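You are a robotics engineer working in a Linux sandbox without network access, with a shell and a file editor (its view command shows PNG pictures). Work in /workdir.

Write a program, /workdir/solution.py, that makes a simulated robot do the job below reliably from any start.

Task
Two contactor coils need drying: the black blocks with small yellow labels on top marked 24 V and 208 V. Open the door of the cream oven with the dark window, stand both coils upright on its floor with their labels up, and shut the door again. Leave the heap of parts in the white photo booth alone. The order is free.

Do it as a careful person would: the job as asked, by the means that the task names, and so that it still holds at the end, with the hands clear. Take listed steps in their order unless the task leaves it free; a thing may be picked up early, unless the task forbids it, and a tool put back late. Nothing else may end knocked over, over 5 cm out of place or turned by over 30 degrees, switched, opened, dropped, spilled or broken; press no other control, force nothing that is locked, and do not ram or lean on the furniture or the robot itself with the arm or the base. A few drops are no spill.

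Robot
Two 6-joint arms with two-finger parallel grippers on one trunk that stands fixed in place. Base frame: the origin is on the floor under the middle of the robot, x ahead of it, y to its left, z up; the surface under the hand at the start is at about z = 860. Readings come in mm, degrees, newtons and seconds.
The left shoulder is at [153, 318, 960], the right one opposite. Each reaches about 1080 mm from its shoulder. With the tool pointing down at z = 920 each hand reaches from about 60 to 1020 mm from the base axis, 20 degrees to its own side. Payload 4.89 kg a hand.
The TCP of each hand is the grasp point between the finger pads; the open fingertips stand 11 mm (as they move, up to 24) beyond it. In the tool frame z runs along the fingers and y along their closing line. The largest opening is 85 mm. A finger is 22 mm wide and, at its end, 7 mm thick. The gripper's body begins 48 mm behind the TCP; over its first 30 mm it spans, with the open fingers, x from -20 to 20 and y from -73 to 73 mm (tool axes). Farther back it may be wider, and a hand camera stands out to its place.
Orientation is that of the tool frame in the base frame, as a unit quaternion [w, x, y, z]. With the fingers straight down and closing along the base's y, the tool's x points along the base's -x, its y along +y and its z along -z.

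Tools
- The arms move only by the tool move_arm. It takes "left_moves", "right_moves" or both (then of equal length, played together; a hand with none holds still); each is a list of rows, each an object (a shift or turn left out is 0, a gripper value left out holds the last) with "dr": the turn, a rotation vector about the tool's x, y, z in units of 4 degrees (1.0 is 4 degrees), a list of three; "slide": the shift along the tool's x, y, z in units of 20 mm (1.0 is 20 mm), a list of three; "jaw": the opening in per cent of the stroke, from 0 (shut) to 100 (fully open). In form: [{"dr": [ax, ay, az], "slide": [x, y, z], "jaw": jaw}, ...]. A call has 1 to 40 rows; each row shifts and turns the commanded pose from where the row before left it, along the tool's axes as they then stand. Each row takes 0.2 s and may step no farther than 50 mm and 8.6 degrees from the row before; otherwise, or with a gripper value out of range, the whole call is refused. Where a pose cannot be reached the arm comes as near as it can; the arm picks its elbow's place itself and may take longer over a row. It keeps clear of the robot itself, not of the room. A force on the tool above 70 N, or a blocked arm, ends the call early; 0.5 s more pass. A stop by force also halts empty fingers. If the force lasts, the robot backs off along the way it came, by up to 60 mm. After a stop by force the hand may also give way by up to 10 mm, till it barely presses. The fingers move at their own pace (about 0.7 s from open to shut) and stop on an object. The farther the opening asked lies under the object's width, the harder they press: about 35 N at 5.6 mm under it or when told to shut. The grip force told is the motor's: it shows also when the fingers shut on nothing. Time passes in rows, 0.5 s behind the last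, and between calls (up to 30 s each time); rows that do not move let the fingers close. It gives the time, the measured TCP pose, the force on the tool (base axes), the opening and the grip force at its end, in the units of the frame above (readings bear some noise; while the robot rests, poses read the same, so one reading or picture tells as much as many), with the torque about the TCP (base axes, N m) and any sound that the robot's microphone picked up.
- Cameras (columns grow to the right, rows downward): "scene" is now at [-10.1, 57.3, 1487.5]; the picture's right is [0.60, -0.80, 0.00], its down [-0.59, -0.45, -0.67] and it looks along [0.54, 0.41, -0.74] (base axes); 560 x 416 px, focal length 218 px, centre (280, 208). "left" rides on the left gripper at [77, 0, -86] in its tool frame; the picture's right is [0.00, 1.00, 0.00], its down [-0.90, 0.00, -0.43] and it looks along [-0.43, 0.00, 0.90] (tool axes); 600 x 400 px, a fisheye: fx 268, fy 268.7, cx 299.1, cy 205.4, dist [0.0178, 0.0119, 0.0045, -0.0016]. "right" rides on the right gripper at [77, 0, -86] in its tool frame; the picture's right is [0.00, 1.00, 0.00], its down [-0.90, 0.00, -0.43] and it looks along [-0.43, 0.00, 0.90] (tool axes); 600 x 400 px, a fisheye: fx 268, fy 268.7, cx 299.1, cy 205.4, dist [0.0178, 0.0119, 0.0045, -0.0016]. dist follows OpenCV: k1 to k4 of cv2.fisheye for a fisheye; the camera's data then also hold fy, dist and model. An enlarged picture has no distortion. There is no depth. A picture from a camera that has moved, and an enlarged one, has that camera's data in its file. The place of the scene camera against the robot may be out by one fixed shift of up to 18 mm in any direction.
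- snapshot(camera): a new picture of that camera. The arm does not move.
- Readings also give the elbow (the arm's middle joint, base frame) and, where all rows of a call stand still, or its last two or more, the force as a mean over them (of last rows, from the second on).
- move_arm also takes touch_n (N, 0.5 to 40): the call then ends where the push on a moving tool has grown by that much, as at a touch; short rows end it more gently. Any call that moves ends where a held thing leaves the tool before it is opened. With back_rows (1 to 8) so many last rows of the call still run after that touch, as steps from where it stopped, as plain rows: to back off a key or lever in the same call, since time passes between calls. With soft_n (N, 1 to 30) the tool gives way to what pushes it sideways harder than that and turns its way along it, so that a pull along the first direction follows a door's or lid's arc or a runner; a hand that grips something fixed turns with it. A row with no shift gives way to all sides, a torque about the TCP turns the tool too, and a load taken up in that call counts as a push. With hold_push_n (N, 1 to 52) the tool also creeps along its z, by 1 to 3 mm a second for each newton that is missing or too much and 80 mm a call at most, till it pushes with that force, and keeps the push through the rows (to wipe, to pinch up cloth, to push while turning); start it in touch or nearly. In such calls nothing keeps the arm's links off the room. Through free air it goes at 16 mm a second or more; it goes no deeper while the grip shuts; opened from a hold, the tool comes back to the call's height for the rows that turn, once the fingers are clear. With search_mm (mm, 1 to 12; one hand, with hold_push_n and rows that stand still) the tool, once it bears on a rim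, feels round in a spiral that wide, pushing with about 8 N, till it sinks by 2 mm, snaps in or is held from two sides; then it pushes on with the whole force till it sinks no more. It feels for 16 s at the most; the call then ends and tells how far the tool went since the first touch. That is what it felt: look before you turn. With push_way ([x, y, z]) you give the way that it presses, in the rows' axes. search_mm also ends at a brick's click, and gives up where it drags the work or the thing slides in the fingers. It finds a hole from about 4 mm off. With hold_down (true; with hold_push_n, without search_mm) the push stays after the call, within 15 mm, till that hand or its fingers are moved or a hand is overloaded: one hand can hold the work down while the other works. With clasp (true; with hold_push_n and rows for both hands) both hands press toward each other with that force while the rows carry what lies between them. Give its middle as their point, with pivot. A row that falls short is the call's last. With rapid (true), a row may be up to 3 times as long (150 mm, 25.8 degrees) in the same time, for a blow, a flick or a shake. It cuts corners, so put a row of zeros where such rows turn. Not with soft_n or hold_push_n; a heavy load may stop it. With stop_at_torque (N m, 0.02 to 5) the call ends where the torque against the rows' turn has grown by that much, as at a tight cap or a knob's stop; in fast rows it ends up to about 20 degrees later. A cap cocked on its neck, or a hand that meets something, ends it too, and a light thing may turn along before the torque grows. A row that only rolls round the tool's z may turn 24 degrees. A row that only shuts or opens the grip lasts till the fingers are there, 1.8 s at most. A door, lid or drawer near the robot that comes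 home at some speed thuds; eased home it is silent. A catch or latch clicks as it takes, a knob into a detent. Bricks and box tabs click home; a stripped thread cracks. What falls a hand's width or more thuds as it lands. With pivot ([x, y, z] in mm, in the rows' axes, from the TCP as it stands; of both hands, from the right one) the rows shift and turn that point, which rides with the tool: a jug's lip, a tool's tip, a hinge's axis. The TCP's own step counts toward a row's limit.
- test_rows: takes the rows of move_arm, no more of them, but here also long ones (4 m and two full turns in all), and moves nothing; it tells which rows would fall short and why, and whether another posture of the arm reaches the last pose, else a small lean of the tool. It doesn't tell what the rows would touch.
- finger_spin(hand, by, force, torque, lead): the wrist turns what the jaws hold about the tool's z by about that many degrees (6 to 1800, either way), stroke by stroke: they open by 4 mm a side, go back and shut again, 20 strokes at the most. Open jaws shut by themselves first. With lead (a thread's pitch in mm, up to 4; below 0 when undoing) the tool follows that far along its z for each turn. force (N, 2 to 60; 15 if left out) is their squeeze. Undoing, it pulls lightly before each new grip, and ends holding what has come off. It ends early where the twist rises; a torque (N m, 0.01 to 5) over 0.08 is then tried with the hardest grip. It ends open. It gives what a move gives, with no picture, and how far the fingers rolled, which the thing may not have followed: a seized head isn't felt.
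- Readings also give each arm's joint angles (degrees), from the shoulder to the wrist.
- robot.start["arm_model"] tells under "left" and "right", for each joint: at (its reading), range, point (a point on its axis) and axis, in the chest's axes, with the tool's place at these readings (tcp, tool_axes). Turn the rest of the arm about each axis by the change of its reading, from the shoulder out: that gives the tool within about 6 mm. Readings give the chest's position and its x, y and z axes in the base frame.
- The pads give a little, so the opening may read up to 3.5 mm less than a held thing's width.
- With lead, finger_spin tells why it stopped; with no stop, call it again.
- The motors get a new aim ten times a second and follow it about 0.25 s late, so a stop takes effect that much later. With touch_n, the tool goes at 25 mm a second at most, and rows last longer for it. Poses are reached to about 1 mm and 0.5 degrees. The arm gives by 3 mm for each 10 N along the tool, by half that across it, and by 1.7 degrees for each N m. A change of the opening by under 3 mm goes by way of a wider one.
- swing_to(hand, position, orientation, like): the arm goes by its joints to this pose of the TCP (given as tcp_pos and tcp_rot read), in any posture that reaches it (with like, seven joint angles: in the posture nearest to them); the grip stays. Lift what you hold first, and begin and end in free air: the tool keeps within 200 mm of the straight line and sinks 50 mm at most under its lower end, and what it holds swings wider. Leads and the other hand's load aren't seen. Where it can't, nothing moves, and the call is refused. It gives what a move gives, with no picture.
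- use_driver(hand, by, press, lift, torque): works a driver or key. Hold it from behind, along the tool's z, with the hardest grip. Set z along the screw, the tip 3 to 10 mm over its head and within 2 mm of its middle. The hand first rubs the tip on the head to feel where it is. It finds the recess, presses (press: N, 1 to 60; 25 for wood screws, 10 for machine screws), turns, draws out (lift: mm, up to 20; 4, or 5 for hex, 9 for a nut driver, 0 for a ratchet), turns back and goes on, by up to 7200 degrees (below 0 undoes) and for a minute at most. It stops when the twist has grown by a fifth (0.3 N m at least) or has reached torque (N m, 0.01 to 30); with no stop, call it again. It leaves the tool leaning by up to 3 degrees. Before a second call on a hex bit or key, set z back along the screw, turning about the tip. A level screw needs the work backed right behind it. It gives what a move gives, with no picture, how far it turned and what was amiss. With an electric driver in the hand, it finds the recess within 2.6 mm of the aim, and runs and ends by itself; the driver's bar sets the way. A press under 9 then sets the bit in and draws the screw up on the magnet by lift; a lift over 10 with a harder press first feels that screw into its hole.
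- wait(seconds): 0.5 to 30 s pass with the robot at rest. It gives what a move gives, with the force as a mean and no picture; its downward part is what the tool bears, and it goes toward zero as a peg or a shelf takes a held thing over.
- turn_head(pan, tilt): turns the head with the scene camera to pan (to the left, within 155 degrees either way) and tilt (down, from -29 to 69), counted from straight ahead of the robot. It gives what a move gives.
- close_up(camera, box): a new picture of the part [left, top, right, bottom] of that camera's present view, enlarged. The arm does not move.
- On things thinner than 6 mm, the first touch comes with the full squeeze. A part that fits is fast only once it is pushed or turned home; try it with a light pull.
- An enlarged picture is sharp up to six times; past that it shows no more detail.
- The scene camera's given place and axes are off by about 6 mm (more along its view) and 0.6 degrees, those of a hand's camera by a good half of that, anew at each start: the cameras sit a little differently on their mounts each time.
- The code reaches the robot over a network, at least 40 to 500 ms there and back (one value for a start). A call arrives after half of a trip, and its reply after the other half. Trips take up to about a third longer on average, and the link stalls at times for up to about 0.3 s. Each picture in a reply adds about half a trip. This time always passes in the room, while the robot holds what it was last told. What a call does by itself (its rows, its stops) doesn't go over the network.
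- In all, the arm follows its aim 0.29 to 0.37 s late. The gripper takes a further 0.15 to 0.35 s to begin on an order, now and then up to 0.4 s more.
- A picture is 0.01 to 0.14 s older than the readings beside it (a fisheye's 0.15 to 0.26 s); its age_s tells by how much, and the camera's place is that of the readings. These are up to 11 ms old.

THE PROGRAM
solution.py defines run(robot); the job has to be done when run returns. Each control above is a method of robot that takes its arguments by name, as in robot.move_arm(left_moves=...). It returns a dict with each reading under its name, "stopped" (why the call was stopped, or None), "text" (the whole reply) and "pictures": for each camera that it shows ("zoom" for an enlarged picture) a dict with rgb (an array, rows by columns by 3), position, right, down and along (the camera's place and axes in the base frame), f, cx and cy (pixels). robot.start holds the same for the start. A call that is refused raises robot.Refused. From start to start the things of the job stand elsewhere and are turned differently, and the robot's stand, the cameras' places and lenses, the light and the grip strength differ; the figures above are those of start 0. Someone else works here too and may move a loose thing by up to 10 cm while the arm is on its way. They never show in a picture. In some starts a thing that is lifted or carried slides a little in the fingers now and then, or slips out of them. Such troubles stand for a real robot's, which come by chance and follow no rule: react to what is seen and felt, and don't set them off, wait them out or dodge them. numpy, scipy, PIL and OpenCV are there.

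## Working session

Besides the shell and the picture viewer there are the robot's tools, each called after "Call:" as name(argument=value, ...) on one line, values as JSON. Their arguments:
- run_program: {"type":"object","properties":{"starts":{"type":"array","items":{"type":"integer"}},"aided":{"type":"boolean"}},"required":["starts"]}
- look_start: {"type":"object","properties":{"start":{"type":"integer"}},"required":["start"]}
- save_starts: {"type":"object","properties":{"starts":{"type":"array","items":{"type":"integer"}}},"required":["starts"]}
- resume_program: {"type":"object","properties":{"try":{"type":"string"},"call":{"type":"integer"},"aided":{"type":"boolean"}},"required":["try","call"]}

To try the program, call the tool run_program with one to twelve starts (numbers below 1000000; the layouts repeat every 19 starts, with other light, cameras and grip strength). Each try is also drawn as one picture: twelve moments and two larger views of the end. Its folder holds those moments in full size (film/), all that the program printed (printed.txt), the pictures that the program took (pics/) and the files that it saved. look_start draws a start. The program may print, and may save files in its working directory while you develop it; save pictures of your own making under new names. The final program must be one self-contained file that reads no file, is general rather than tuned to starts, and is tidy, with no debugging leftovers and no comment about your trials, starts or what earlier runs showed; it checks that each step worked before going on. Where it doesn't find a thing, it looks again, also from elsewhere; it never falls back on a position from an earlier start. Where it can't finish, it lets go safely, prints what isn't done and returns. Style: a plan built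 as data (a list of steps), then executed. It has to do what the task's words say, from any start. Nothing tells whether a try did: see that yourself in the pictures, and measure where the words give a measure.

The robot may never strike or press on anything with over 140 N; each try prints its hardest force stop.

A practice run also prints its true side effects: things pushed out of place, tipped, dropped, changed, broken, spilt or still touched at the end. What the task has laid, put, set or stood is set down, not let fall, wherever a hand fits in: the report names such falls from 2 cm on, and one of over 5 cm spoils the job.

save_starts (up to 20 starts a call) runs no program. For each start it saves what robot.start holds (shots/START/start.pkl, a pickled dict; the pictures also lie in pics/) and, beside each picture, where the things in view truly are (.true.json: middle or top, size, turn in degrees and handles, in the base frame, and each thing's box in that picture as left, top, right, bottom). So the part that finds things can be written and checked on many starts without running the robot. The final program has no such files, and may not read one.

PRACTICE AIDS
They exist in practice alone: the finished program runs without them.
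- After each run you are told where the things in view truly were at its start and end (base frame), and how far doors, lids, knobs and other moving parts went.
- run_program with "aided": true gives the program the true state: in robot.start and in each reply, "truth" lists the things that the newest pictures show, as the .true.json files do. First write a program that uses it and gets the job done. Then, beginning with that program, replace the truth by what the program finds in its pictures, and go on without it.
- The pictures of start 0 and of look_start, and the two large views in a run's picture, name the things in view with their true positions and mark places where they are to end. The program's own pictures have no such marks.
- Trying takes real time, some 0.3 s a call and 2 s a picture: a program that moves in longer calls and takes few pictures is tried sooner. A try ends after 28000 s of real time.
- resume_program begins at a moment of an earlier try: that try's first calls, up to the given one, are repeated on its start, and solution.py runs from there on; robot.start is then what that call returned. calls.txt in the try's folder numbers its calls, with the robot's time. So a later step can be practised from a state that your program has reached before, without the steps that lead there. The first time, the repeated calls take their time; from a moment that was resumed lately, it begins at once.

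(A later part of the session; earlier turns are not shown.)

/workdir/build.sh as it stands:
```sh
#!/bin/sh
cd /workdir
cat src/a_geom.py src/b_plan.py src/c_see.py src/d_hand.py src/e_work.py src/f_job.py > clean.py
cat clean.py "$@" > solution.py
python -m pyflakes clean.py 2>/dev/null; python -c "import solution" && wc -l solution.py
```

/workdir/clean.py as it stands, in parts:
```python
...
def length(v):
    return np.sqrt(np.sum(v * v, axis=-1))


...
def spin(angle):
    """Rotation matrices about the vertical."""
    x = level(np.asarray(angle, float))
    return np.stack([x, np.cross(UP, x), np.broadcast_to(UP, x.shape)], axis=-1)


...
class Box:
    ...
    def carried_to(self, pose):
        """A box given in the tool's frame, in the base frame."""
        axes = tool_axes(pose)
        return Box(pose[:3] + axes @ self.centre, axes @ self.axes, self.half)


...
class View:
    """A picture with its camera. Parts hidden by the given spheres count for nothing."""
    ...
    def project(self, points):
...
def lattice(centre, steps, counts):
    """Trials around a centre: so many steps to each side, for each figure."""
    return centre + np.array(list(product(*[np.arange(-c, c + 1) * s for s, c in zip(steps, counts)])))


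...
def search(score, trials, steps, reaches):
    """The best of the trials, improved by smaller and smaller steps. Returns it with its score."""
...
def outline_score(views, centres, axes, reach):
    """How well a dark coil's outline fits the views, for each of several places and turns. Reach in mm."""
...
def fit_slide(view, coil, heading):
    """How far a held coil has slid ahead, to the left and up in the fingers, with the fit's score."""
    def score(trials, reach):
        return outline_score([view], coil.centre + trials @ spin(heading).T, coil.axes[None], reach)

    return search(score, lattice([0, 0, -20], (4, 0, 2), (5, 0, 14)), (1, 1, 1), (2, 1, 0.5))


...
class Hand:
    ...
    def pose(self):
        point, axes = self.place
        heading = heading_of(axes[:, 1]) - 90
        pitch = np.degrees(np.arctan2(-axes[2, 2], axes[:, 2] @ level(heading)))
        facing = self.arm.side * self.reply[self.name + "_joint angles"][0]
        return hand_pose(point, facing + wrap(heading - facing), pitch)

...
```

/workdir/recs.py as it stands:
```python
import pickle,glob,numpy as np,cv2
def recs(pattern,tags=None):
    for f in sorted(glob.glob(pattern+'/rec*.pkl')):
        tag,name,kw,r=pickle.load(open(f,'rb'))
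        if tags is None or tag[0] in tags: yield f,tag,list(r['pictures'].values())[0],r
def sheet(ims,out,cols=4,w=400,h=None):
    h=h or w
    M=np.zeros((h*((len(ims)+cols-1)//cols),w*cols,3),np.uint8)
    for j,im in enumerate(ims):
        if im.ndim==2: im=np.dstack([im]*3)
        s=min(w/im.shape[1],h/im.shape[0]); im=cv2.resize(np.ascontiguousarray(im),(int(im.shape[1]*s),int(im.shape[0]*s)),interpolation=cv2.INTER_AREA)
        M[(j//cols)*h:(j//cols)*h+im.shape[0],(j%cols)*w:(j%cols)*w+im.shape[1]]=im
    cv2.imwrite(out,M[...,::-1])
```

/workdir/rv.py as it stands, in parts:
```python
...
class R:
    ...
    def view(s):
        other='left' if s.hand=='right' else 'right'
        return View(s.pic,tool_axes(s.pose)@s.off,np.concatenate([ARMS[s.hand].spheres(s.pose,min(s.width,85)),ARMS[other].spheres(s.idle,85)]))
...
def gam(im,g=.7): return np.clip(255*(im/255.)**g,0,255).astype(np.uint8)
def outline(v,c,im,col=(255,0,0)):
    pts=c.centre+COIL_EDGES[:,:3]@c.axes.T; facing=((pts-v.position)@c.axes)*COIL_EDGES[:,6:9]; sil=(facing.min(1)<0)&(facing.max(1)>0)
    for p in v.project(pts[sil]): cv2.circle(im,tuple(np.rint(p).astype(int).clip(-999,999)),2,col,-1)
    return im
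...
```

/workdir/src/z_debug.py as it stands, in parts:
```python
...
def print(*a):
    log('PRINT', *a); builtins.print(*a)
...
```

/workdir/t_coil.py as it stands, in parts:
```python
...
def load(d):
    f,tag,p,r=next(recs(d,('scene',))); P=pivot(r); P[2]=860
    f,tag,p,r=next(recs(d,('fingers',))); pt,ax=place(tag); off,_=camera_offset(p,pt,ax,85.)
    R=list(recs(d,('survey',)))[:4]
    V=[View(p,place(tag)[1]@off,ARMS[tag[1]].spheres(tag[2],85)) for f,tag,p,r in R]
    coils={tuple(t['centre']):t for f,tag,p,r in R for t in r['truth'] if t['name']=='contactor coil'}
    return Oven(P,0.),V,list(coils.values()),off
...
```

```bash
cd /workdir && cat runs/021_start623/pics/060_zoom.json; echo; cat t_held.py; cat rv.py; cat src/z_debug.py | head -70
```

```text
{"position": [677.0, -284.3, 943.7], "right": [-0.3344, 0.9425, -0.0014], "down": [0.2321, 0.0838, 0.9691], "along": [0.9134, 0.3237, -0.2467], "f": 385.7, "cx": 298.8, "cy": 201.7, "age_s": 0.211}
from rv import *
def fit_held(view, load, pose):
    coil, ways = load.carried_to(pose), spin(pose[3])
    def score(trials, reach):
        return outline_score([view], coil.centre + trials @ ways.T, coil.axes[None], reach)
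    best, value = search(score, lattice([0, 0, -20], (4, 0, 2), (5, 0, 14)), (1, 1, 1), (2, 1, 0.5))
    return Box(coil.centre + ways @ best, coil.axes, coil.half).seen_from(pose), value, best
ims=[]
for d in sorted(glob.glob('runs/016*')):
    for r in rs(d,['see_load']):
        v=r.view(); l,val,best=fit_held(v,r.load,r.pose); c=l.carried_to(r.pose)
        t=min(r.coils,key=lambda t:length(t['centre']-c.centre))
        print(d,r.n,r.pose[3:],'w',r.width,'best',best,'%.2f'%val,'ERR',(c.centre-t['centre'])@spin(r.pose[3]),'true',(t['centre']-r.load.carried_to(r.pose).centre)@spin(r.pose[3]),t['tilt'])
        im=outline(v,c,gam(r.pic['rgb'])); ims.append(np.ascontiguousarray(im[::-1,::-1]))
sheet(ims[:18],'pics/a.png',6,280)
import time,json,sys,glob,pickle
exec(open('clean.py').read())
from recs import sheet
np.set_printoptions(precision=1,suppress=True,linewidth=170)
_st=pickle.load(open('shots/0/start.pkl','rb')); ARMS={n:Arm(n,_st) for n in ('left','right')}
class R:
    def __init__(s,f):
        tag,s.name,s.kw,s.r=pickle.load(open(f,'rb')); s.n=int(f[-7:-4]); s.f=f
        s.who,s.hand,s.pose,s.width,s.off,s.idle,ov,s.grid,ld=tag
        s.oven=Oven(**ov) if ov else None; s.load=Box(**ld) if ld else None; s.pic=list(s.r['pictures'].values())[0]
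        s.coils=[t for t in s.r.get('truth',[]) if t['name']=='contactor coil']
    def view(s):
        other='left' if s.hand=='right' else 'right'
        return View(s.pic,tool_axes(s.pose)@s.off,np.concatenate([ARMS[s.hand].spheres(s.pose,min(s.width,85)),ARMS[other].spheres(s.idle,85)]))
    def mkgrid(s):
        (x0,y0,_),(x1,y1,_)=s.grid
        return np.stack(np.meshgrid(np.arange(x0,x1+1,CELL),np.arange(y0,y1+1,CELL),[0.],indexing='ij'),-1)[:,:,0]
def rd(d,n): return R(f'{d}/rec{n:03d}.pkl')
def rs(d,who=None):
    for f in sorted(glob.glob(d+'/rec*.pkl')):
        r=R(f)
        if who is None or r.who in who: yield r
def tb(t): return Box(np.array(t['centre'],float)-[0,0,.4],spin(t['yaw']),COIL/2)
def gam(im,g=.7): return np.clip(255*(im/255.)**g,0,255).astype(np.uint8)
def outline(v,c,im,col=(255,0,0)):
    pts=c.centre+COIL_EDGES[:,:3]@c.axes.T; facing=((pts-v.position)@c.axes)*COIL_EDGES[:,6:9]; sil=(facing.min(1)<0)&(facing.max(1)>0)
    for p in v.project(pts[sil]): cv2.circle(im,tuple(np.rint(p).astype(int).clip(-999,999)),2,col,-1)
    return im
if __name__=='__main__':
    d=glob.glob('runs/'+sys.argv[1])[-1]; ims=[]
    for n in sys.argv[2:]:
        r=rd(d,int(n)); im=gam(r.pic['rgb'],.8); cv2.putText(im,f'{n} {r.who}',(5,25),0,.9,(255,0,0),2); ims.append(im)
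        print(n,r.who,r.oven.local(r.pose[:3]),r.pose[3:],[(r.oven.local(np.array(t['centre'])).round().tolist(),t['yaw'],t['tilt']) for t in r.coils])
    sheet(ims,'pics/a.png',min(4,len(ims)),400)


import pickle, time, builtins, traceback
np.set_printoptions(precision=1, suppress=True, linewidth=200)
JOB = None
def log(*a):
    with open('log.txt', 'a') as f: builtins.print(*a, file=f)
def print(*a):
    log('PRINT', *a); builtins.print(*a)
class Rec:
    def __init__(s, robot): s.r = robot; s.start = robot.start; s.n = 0; s.truth = robot.start.get('truth'); s.Refused = robot.Refused; s.t = 0
    def __getattr__(s, name):
        def call(**kw):
            r = getattr(s.r, name)(**kw); s.n += 1; s.t = r.get('t', s.t)
            if r.get('truth'): s.truth = r['truth']
            if r.get('stopped'): log('  stop', s.n, r['t'], r['stopped'][:110], 'F', r.get(JOB.hand.name + '_wrist_force'))
            if r.get('heard'): log('  heard', s.n, r['t'], r['heard'])
            if r.get('pictures'):
                who = [f.name for f in traceback.extract_stack() if f.name in ('calibrate', 'find_oven', 'see_door', 'see_chamber', 'survey', 'find_head', 'fetch', 'see_load')][-1]
                h = JOB.hand
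                pickle.dump(((who, h.name, h.pose, h.width, h.camera_offset, JOB.idle.pose, JOB.oven and vars(JOB.oven).copy(), JOB.grid is not None and JOB.grid[[0, -1], [0, -1]], getattr(JOB, 'load', None) and vars(JOB.load)), name, kw, r), open(f'rec{s.n:03d}.pkl', 'wb'))
            return r
        return call
def show(x):
    if isinstance(x, Box):
        out = f'Box({JOB.oven.local(x.centre)} yaw {heading_of(x.axes[:, 0]):.0f} tilt {x.tilt:.0f}'
        T = [t for t in (JOB.robot.truth or []) if t['name'] == 'contactor coil']
        if T:
            t = min(T, key=lambda t: length(t['centre'] - x.centre))
            if length(t['centre'] - x.centre) < 130: out += f" ERR {x.centre - t['centre']} {wrap(heading_of(x.axes[:, 0]) - t['yaw'], 180):.0f} tt {t['tilt']}"
        return out + ')'
    if isinstance(x, Oven): return f'Oven({x.hinge[:2]} {x.yaw:.1f})'
    if isinstance(x, Grasp): return f'Grasp({x.pose})'
    if isinstance(x, (tuple, list)): return '[' + ', '.join(show(y) for y in x) + ']'
    if isinstance(x, (float, np.floating)): return f'{x:.2f}'
    return str(x)
def logged(f, name, fmt=None):
    def g(*a, **k):
        r = f(*a, **k); txt = fmt(r, *a) if fmt else show(r)
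        if txt is not None: log(f'{JOB.robot.n:4d} {JOB.robot.t:6.1f}', name, txt)
        return r
    return g
for n in 'spot_oven fit_oven fit_door table_edges camera_offset'.split(): globals()[n] = logged(globals()[n], n)
fit_any_coil = logged(fit_any_coil, 'any', lambda r, v, *a: show(r) + f' lab {label_strength(v, r[0]):.2f}' if r[1] > 0.42 else None)
fit_coil = logged(fit_coil, 'fit_coil', lambda r, v, c, d, t, re: show(r) + f' moved {r[0].centre - c.centre}' if t < 90 or d == 0 else None)
def _slide(r, v, c, h):
    t = min([t for t in (JOB.robot.truth or []) if t['name'] == 'contactor coil'] or [None], key=lambda t: t and length(t['centre'] - c.centre))
    return f'{r[0]} {r[1]:.2f}' + (f" true {(t['centre'] - c.centre) @ spin(h)} tilt {t['tilt']}" if t else '')
fit_slide = logged(fit_slide, 'slide', _slide)
for n in 'find_head door_hold see_chamber'.split(): setattr(Job, n, logged(getattr(Job, n), n))
for n in ('plan_shift', 'plan_stowing'): setattr(Job, n, logged(getattr(Job, n), n, lambda r, s, c, *a: show(c) + ' -> ' + (str([np.r_[s.oven.local(p[:3]), p[3:]].round().astype(int).tolist() for p in r[1]]) if r else 'None') + f' cpu {time.process_time():.0f}'))
Job.insertion = logged(Job.insertion, 'insertion', lambda r, s, *a: f'{r[0]:.1f} {r[2] is not None and (s.oven.local(r[2][:3]), r[2][3:], r[1][2] - r[2][2])}' if s.load is not None else None)
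Job.door_arc = logged(Job.door_arc, 'arc', lambda r, s, *a: f'{s.oven.door:.1f} F {s.hand.force:.0f} w {s.hand.width}')
Job.set_down = logged(Job.set_down, 'set_down', lambda r, s, *a: show(s.coils[-1]))
_survey = Job.survey
def survey(s):
    try: _survey(s)
    finally:
        if s.clutter is not None: np.save(f'heights{s.robot.n:03d}.npy', s.clutter.heights.astype(np.uint8))
Job.survey = survey

def run(robot):
    global JOB
    JOB = Job(Rec(robot))
    execute(JOB, PLAN)
    log('cpu', time.process_time())
```

```bash
cd /workdir && cp solution.py final_v1.py && cp -r src src_v4 && ./build.sh src/z_debug.py
```

```text
1443 solution.py
```

Call:
run_program(starts=[109,623], aided=true)

```text
start 109: the program ran to its end; ended at 313 s after 124 calls; force stops 0; side effects: none; picture: runs/023_start109/film.png
truly, at the start (base frame, mm): dryer door middle [780.0, 397.0, 988.0], turned to 0.0 degrees (shut 0.0, open 110.0); contactor coil middle [646.0, 286.0, 896.0], turned -165.0 degrees; coil dryer chamber top [890.0, 393.0, 900.0], turned -90.0 degrees; contactor coil middle [528.0, 313.0, 896.0], turned 83.0 degrees; lid middle [520.0, 130.0, 949.0], turned -90.0 degrees; screw jar middle [520.0, 130.0, 906.0], turned -90.0 degrees; rubber stamp middle [612.0, 110.0, 899.0], turned -80.0 degrees; kitchen scale middle [450.0, -50.0, 869.0], turned -90.0 degrees; test card middle [360.0, 125.0, 860.0], turned 0.0 degrees; kitchen scale tare button middle [364.0, -105.0, 879.0], slid to -0.0 (shut 0.0, open 2.0); printer power switch middle [757.0, -26.0, 945.0], turned to -25.0 degrees (shut -25.0, open 25.0); ink pad middle [697.0, 120.0, 866.0], turned -90.0 degrees; label roll middle [650.0, -150.0, 886.0], turned -90.0 degrees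; dryer heat dial middle [781.0, 250.0, 986.0], turned to -50.0 degrees (shut -50.0, open 50.0); print key middle [762.0, -90.0, 935.0], slid to -0.0 (shut 0.0, open 4.0); dryer heat switch middle [776.0, 250.0, 915.0], turned to -25.0 degrees (shut -25.0, open 25.0)
truly, at the end (base frame, mm): dryer door middle [780.0, 397.0, 988.0], turned to -0.0 degrees (shut 0.0, open 110.0); contactor coil middle [834.0, 441.0, 936.0], turned -156.0 degrees; coil dryer chamber top [890.0, 393.0, 900.0], turned -90.0 degrees; contactor coil middle [839.0, 373.0, 936.0], turned 10.0 degrees; lid middle [520.0, 130.0, 949.0], turned -90.0 degrees; screw jar middle [520.0, 130.0, 906.0], turned -90.0 degrees; kitchen scale tare button middle [364.0, -105.0, 879.0], slid to -0.0 (shut 0.0, open 2.0); test card middle [360.0, 125.0, 860.0], turned 0.0 degrees
truly, parts that move: dryer door turns from 0 (shut) to 110 (open) degrees: 0 at the start, 0 to 107.2 on the way, -0 at the end; kitchen scale tare button slides from 0 (shut) to 2 (open) mm: -0 at the start, -0 to -0 on the way, -0 at the end; printer power switch turns from -25 (shut) to 25 (open) degrees: -25 at the start, -25 to -25 on the way, -25 at the end; dryer heat dial turns from -50 (shut) to 50 (open) degrees: -50 at the start, -50 to -50 on the way, -50 at the end; print key slides from 0 (shut) to 4 (open) mm: -0 at the start, -0 to -0 on the way, -0 at the end; dryer heat switch turns from -25 (shut) to 25 (open) degrees: -25 at the start, -25 to -25 on the way, -25 at the end; printer lid turns from 0 (shut) to 105 (open) degrees: -0 at the start, -0 to -0 on the way, -0 at the end
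stand the second coil in the oven: the coil has slid too far in the fingers
Done: both coils stand in the oven and its door is shut.

start 623: the program ran to its end; ended at 359 s after 117 calls; force stops 0; side effects: none; picture: runs/023_start623/film.png
truly, at the start (base frame, mm): dryer door middle [829.0, -252.0, 988.0], turned to 0.0 degrees (shut 0.0, open 110.0); contactor coil middle [477.0, -384.0, 896.0], turned -140.0 degrees; coil dryer chamber top [940.0, -257.0, 900.0], turned -90.0 degrees; contactor coil middle [503.0, -164.0, 896.0], turned 65.0 degrees; lid middle [570.0, -520.0, 949.0], turned -90.0 degrees; screw jar middle [570.0, -520.0, 906.0], turned -90.0 degrees; rubber stamp middle [700.0, -482.0, 899.0], turned -80.0 degrees; dryer heat dial middle [831.0, -400.0, 986.0], turned to -50.0 degrees (shut -50.0, open 50.0); test card middle [410.0, -525.0, 860.0], turned 0.0 degrees; dryer heat switch middle [826.0, -400.0, 915.0], turned to -25.0 degrees (shut -25.0, open 25.0); ink pad middle [785.0, -472.0, 866.0], turned -90.0 degrees; kitchen scale middle [500.0, -700.0, 869.0], turned -90.0 degrees
truly, at the end (base frame, mm): dryer door middle [829.0, -252.0, 988.0], turned to -0.0 degrees (shut 0.0, open 110.0); contactor coil middle [887.0, -276.0, 936.0], turned 5.0 degrees; coil dryer chamber top [940.0, -257.0, 900.0], turned -90.0 degrees; contactor coil middle [889.0, -208.0, 936.0], turned 19.0 degrees; lid middle [570.0, -520.0, 949.0], turned -90.0 degrees; test card middle [410.0, -525.0, 860.0], turned 0.0 degrees; screw jar middle [570.0, -520.0, 906.0], turned -90.0 degrees
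truly, parts that move: dryer door turns from 0 (shut) to 110 (open) degrees: 0 at the start, 0 to 107.4 on the way, -0 at the end; dryer heat dial turns from -50 (shut) to 50 (open) degrees: -50 at the start, -50 to -50 on the way, -50 at the end; dryer heat switch turns from -25 (shut) to 25 (open) degrees: -25 at the start, -25 to -25 on the way, -25 at the end; printer power switch turns from -25 (shut) to 25 (open) degrees: -25 at the start, -25 to -25 on the way, -25 at the end; kitchen scale tare button slides from 0 (shut) to 2 (open) mm: -0 at the start, -0 to -0 on the way, -0 at the end; print key slides from 0 (shut) to 4 (open) mm: -0 at the start, -0 to -0 on the way, -0 at the end; printer lid turns from 0 (shut) to 105 (open) degrees: -0 at the start, -0 to -0 on the way, -0 at the end
stand the first coil in the oven: the coil has slid too far in the fingers
Done: both coils stand in the oven and its door is shut.
```

```bash
cd /workdir && ./build.sh && cmp solution.py final_v1.py && for d in runs/022_*; do echo $d; grep -E "slide|stop|PRINT|insertion|set_down|camera_off|fit_oven|heard" $d/log.txt | cut -c1-230; done
```

```text
1377 solution.py
runs/022_*grep: runs/022_*/log.txt: No such file or directory
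```

```bash
cd /workdir && for d in runs/023_*; do echo $d; grep -E "slide|PRINT|insertion|camera_off|heard" $d/log.txt | cut -c1-200; done
cat > t_sl.py <<'EOF'
from rv import *
data=[]
for d in sorted(glob.glob('runs/01[6-9]*')+glob.glob('runs/02[3-9]*')):
    for f in sorted(glob.glob(d+'/rec*.pkl')):
        r=R(f)
        if r.who!='see_load' or not r.coils or r.load is None: continue
        c=r.load.carried_to(r.pose); t=min(r.coils,key=lambda t:length(t['centre']-c.centre))
        data.append((d[5:],r.n,r.view(),c,r.pose,(t['centre']-c.centre)@spin(r.pose[3]),t['tilt'],r.pic['rgb']))
for x in data:
    x[2].rgb=x[2].rgb.astype(np.uint8); x[2].tint=None
pickle.dump([(a,n,vars(v),vars(c),p,t,tt) for a,n,v,c,p,t,tt,_ in data],open('held.pkl','wb'))
print(len(data))
for a,n,v,c,p,t,tt,_ in data:
    v.rgb=v.rgb.astype(np.float32)
    b,s=fit_slide(v,c,p[3]); v.rgb=None; v.blurred={}
    if abs(b[2]-t[2])>2.5 or abs(b[0]-t[0])>7: print(a,n,'fit',b,'%.2f'%s,'true',t,tt)
EOF
python t_sl.py
```

```text
runs/023_start109
   6   13.8 camera_offset [[0.  0.5 3. ], 0.79]
  44  116.3 slide [-0.5 -0.2 -1. ] 0.60 true [-0.1  0.4 -0.2] tilt 0
  44  116.3 insertion 4.9 (array([ 41. , -72.1,  80. ]), array([24.5, 44. ]), np.float64(8.0))
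  81  205.1 slide [ -4.   -0.2 -23.2] 0.86 true [ -5.4   0.2 -22.2] tilt 1
PRINT stand the second coil in the oven: the coil has slid too far in the fingers
 104  259.7 slide [ 3.8  0.5 -1.5] 0.73 true [-0.8  0.1 -0. ] tilt 0
 104  259.7 insertion 8.3 (array([  44.1, -136.8,   80.5]), array([ 9.5, 36. ]), np.float64(8.0))
  heard 118 300.6 click
PRINT Done: both coils stand in the oven and its door is shut.
runs/023_start623
   6   14.1 camera_offset [[1.  1.8 5. ], 0.79]
  44  136.2 slide [14.5  0.5 -3. ] 0.67 true [1.7 0.4 0.9] tilt 0
PRINT stand the first coil in the oven: the coil has slid too far in the fingers
  68  206.3 slide [11.2  1.8 -2.5] 0.58 true [-1.4  0.1  1.1] tilt 0
  68  206.3 insertion 10.7 (array([ 45.6, -71.2,  81.5]), array([19.8, 40. ]), np.float64(8.0))
  97  295.7 slide [-1.5  0.5  0. ] 0.65 true [-3.1 -0.4 -0.5] tilt 0
  97  295.7 insertion 10.0 (array([  43.9, -135.4,   79. ]), array([ 4.8, 36. ]), np.float64(8.0))
  heard 111 344.1 click
PRINT Done: both coils stand in the oven and its door is shut.
76
016_start4 44 fit [ 10.8  -1.8 -37.5] 0.63 true [1.1 0.4 0. ] 1
016_start4 106 fit [ 2.8 -0.2 -7.5] 0.75 true [-0.5 -0.7  1.1] 1
018_start12 129 fit [ 1.5 -0.2 -7. ] 0.60 true [ 1.1 -0.2  0.6] 0
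019_start26 90 fit [ -0.8   0.  -20.2] 0.86 true [  1.4   0.3 -23.2] 0
019_start26 113 fit [ 4.2  1.  -6.8] 0.58 true [-1.3 -0.4  1.4] 0
019_start26 187 fit [12.2  0.  -2.2] 0.81 true [-0.9 -0.1  0. ] 0
023_start623 44 fit [14.5  0.5 -3. ] 0.67 true [1.7 0.4 0.9] 0
023_start623 68 fit [11.2  1.8 -2.5] 0.58 true [-1.4  0.1  1.1] 0
```

```bash
cd /workdir && cat > t_sl2.py <<'EOF'
from rv import *
D=pickle.load(open('held.pkl','rb'))
def mk(vv):
    v=View.__new__(View); v.__dict__.update(vv); v.rgb=v.rgb.astype(np.float32); v.blurred={}; return v
if __name__=='__main__':
    print('true ahead',np.sort([x[5][0] for x in D])[[0,1,2,3,4,-5,-4,-3,-2,-1]]); print('true up',np.sort([x[5][2] for x in D])); print('tilt',np.sort([x[6] for x in D])[-8:])
    ims=[]
    for a,n,vv,c,p,t,tt in D:
        if (a,n) in [('016_start4',44),('016_start4',106),('018_start12',129),('019_start26',113),('019_start26',187),('023_start623',44),('023_start623',68),('023_start109',44)]:
            v=mk(vv); c=Box(**c); b,s=fit_slide(v,c,p[3]); im=gam(v.rgb,.7)
            im[v.usable==0]//=2
            outline(v,Box(c.centre+spin(p[3])@b,c.axes,c.half),im); outline(v,Box(c.centre+spin(p[3])@t,c.axes,c.half),im,(0,255,0))
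            m=v.project(c.centre).astype(int); im=np.pad(im,((300,300),(300,300),(0,0)))[m[1]+300-230:m[1]+300+190,m[0]+300-90:m[0]+300+90]
            ims.append(np.ascontiguousarray(im[::-1,::-1]))
    cv2.imwrite('pics/a.png',np.hstack(ims)[...,::-1])
EOF
python t_sl2.py
```

```text
true ahead [-5.4 -3.1 -3.  -2.8 -2.6  2.8  3.1  4.1  4.4  5.4]
true up [-48.1 -35.6 -35.4 -23.2 -22.9 -22.5 -22.2 -22.2 -22.  -21.3 -19.9  -6.1  -3.2  -1.7  -1.3  -0.9  -0.8  -0.7  -0.6  -0.6  -0.6  -0.6  -0.5  -0.5  -0.5  -0.4  -0.3  -0.3
  -0.3  -0.2  -0.2  -0.1  -0.1  -0.   -0.    0.    0.    0.    0.1   0.1   0.1   0.1   0.1   0.1   0.2   0.2   0.3   0.3   0.3   0.4   0.4   0.5   0.6   0.6   0.6   0.8
   0.8   0.9   0.9   0.9   0.9   0.9   1.1   1.1   1.1   1.2   1.3   1.3   1.3   1.4   1.4   1.4   1.9   1.9   2.    2.8]
tilt [1 1 1 1 1 1 1 1]
```

View /workdir/pics/a.png

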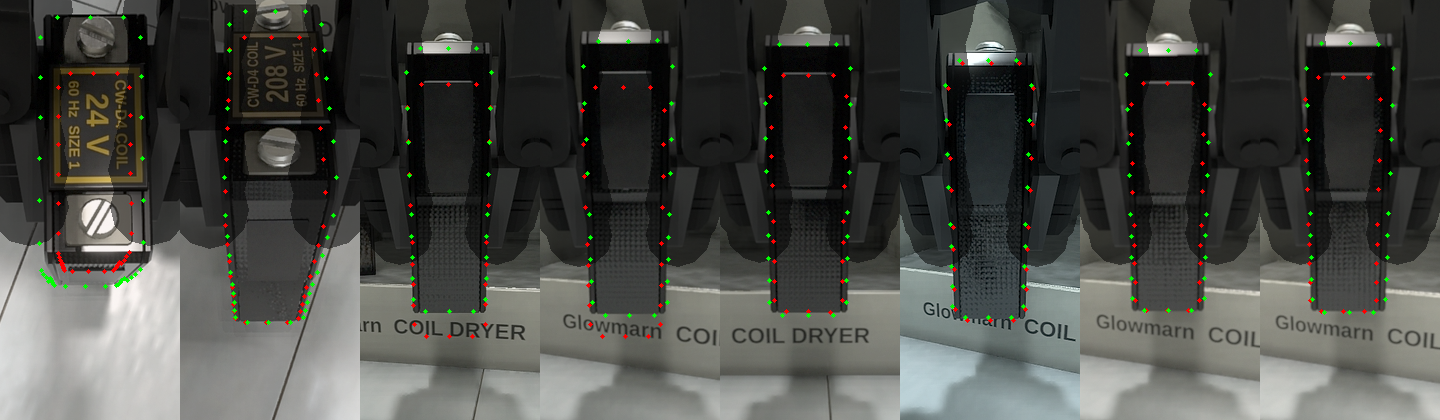

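```bash
cd /workdir && cat > t_sl3.py <<'EOF'
from t_sl2 import *
import sys
def fs(view, coil, heading, steps, counts, reaches, pen):
    def score(trials, reach):
        return outline_score([view], coil.centre + trials @ spin(heading).T, coil.axes[None], reach) - pen*np.abs(trials[:,0])
    return search(score, lattice([0, 0, -20], steps, counts), (1, 1, 1), reaches)
V={'now':((4,0,2),(5,0,14),(2,1,.5),0),
   'near':((3,0,2),(1,0,14),(2,1,.5),0),
   'near pen':((3,0,2),(1,0,14),(2,1,.5),.01),
   'pen':((4,0,2),(5,0,14),(2,1,.5),.01),
   'r3':((4,0,2),(5,0,14),(3,2,1,.5),0),
   'r3 pen':((4,0,2),(5,0,14),(3,2,1,.5),.01),
   'r3 near':((3,0,2),(1,0,14),(3,2,1,.5),0),
   'r4 near':((3,0,2),(1,0,14),(4,2,1,.5),0),
   'r3 0':((0,0,2),(0,0,14),(3,2,1,.5),0),
   'r3 near1':((3,0,1),(1,0,28),(3,1.5,1),0),
   'r1 near':((3,0,1),(1,0,28),(1,.5),0),
   'r1.5 pen':((3,0,1),(2,0,28),(1.5,1,.5),.01),
   }
E={k:[] for k in V}
for a,n,vv,c,p,t,tt in D:
    if p[4]>50: continue
    v=mk(vv); c=Box(**c)
    for k,a_ in V.items():
        b,s=fs(v,c,p[3],*a_); E[k].append([*(b-t),s])
for k,e in E.items():
    e=np.array(e); print(f'{k:10s} n {len(e)} up err',np.sort(e[:,2])[[0,1,2,-3,-2,-1]],'ahead',np.sort(e[:,0])[[0,1,-3,-2,-1]],'min score %.2f'%e[:,3].min())
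EOF
python t_sl3.py
```

```text
now        n 74 up err [-8.1 -7.6 -3.9  1.4  2.2  2.9] ahead [-2.1 -1.6 12.6 12.8 13.1] min score 0.47
near       n 74 up err [-7.6 -7.5 -7.4  1.4  2.2  2.9] ahead [-2.1 -1.6  4.6  4.7  5. ] min score 0.47
near pen   n 74 up err [-7.6 -7.5 -7.4  2.2  2.2  2.9] ahead [-2.1 -2.1  3.4  3.9  4.4] min score 0.48
pen        n 74 up err [-7.6 -7.4 -2.1  2.2  2.2  2.9] ahead [-2.1 -2.1  4.1  4.4  4.4] min score 0.48
r3         n 74 up err [-8.  -5.5 -5.   1.5  2.2  2.8] ahead [-2.3 -1.9 13.  14.  14.8] min score 0.39
r3 pen     n 74 up err [-2.2 -2.2 -2.1  2.2  2.4  2.8] ahead [-2.7 -2.6  5.2  5.2  5.9] min score 0.39
r3 near    n 74 up err [-8.  -2.3 -2.2  1.5  2.2  2.8] ahead [-2.3 -1.9  5.2  5.6  6.2] min score 0.39
r4 near    n 74 up err [-2.7 -2.3 -2.2  1.5  2.2  2.8] ahead [-2.3 -1.9  5.2  5.6  6.2] min score 0.40
r3 0       n 74 up err [-2.2 -2.1 -2.1  1.5  2.2  2.8] ahead [-2.3 -1.9  4.4  5.1  6.2] min score 0.39
r3 near1   n 74 up err [-7.9 -2.7 -2.5  1.4  2.   2.4] ahead [-6.4 -1.6  4.2  4.3  4.4] min score 0.51
r1 near    n 74 up err [-8.9 -7.9 -7.8  1.6  2.   3.2] ahead [-2.4 -2.4  5.5  5.7  5.9] min score 0.53
r1.5 pen   n 74 up err [-8.2 -7.6 -7.4  2.2  2.2  2.9] ahead [-2.1 -2.1  4.1  4.4  4.7] min score 0.47
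```

```bash
cd /workdir && python - <<'EOF'
import re
s=open('src/c_see.py').read()
old='lattice([0, 0, -20], (4, 0, 2), (5, 0, 14)), (1, 1, 1), (2, 1, 0.5))'
assert s.count(old)==1
open('src/c_see.py','w').write(s.replace(old,'lattice([0, 0, -20], (0, 0, 2), (0, 0, 15)), (1, 1, 1), (4, 2, 1))'))
EOF
./build.sh && diff solution.py final_v1.py; cat > t_sl4.py <<'EOF'
from t_sl2 import *
e=[]
for a,n,vv,c,p,t,tt in D:
    if p[4]>50: continue
    b,s=fit_slide(mk(vv),Box(**c),p[3]); e.append([*(b-t),s])
e=np.array(e); print(len(e),'up',np.sort(e[:,2])[[0,1,2,-3,-2,-1]],'ahead',np.sort(e[:,0])[[0,1,-2,-1]],'score',100*np.sort(e[:,3])[:4])
EOF
python t_sl4.py
```

```text
1377 solution.py
672c672
<     return search(score, lattice([0, 0, -20], (0, 0, 2), (0, 0, 15)), (1, 1, 1), (4, 2, 1))
---
>     return search(score, lattice([0, 0, -20], (4, 0, 2), (5, 0, 14)), (1, 1, 1), (2, 1, 0.5))
74 up [-2.2 -2.2 -2.1  0.9  2.   2.7] ahead [-1.6 -1.6  4.9  5.1] score [49.1 59.3 60.1 61.3]
```

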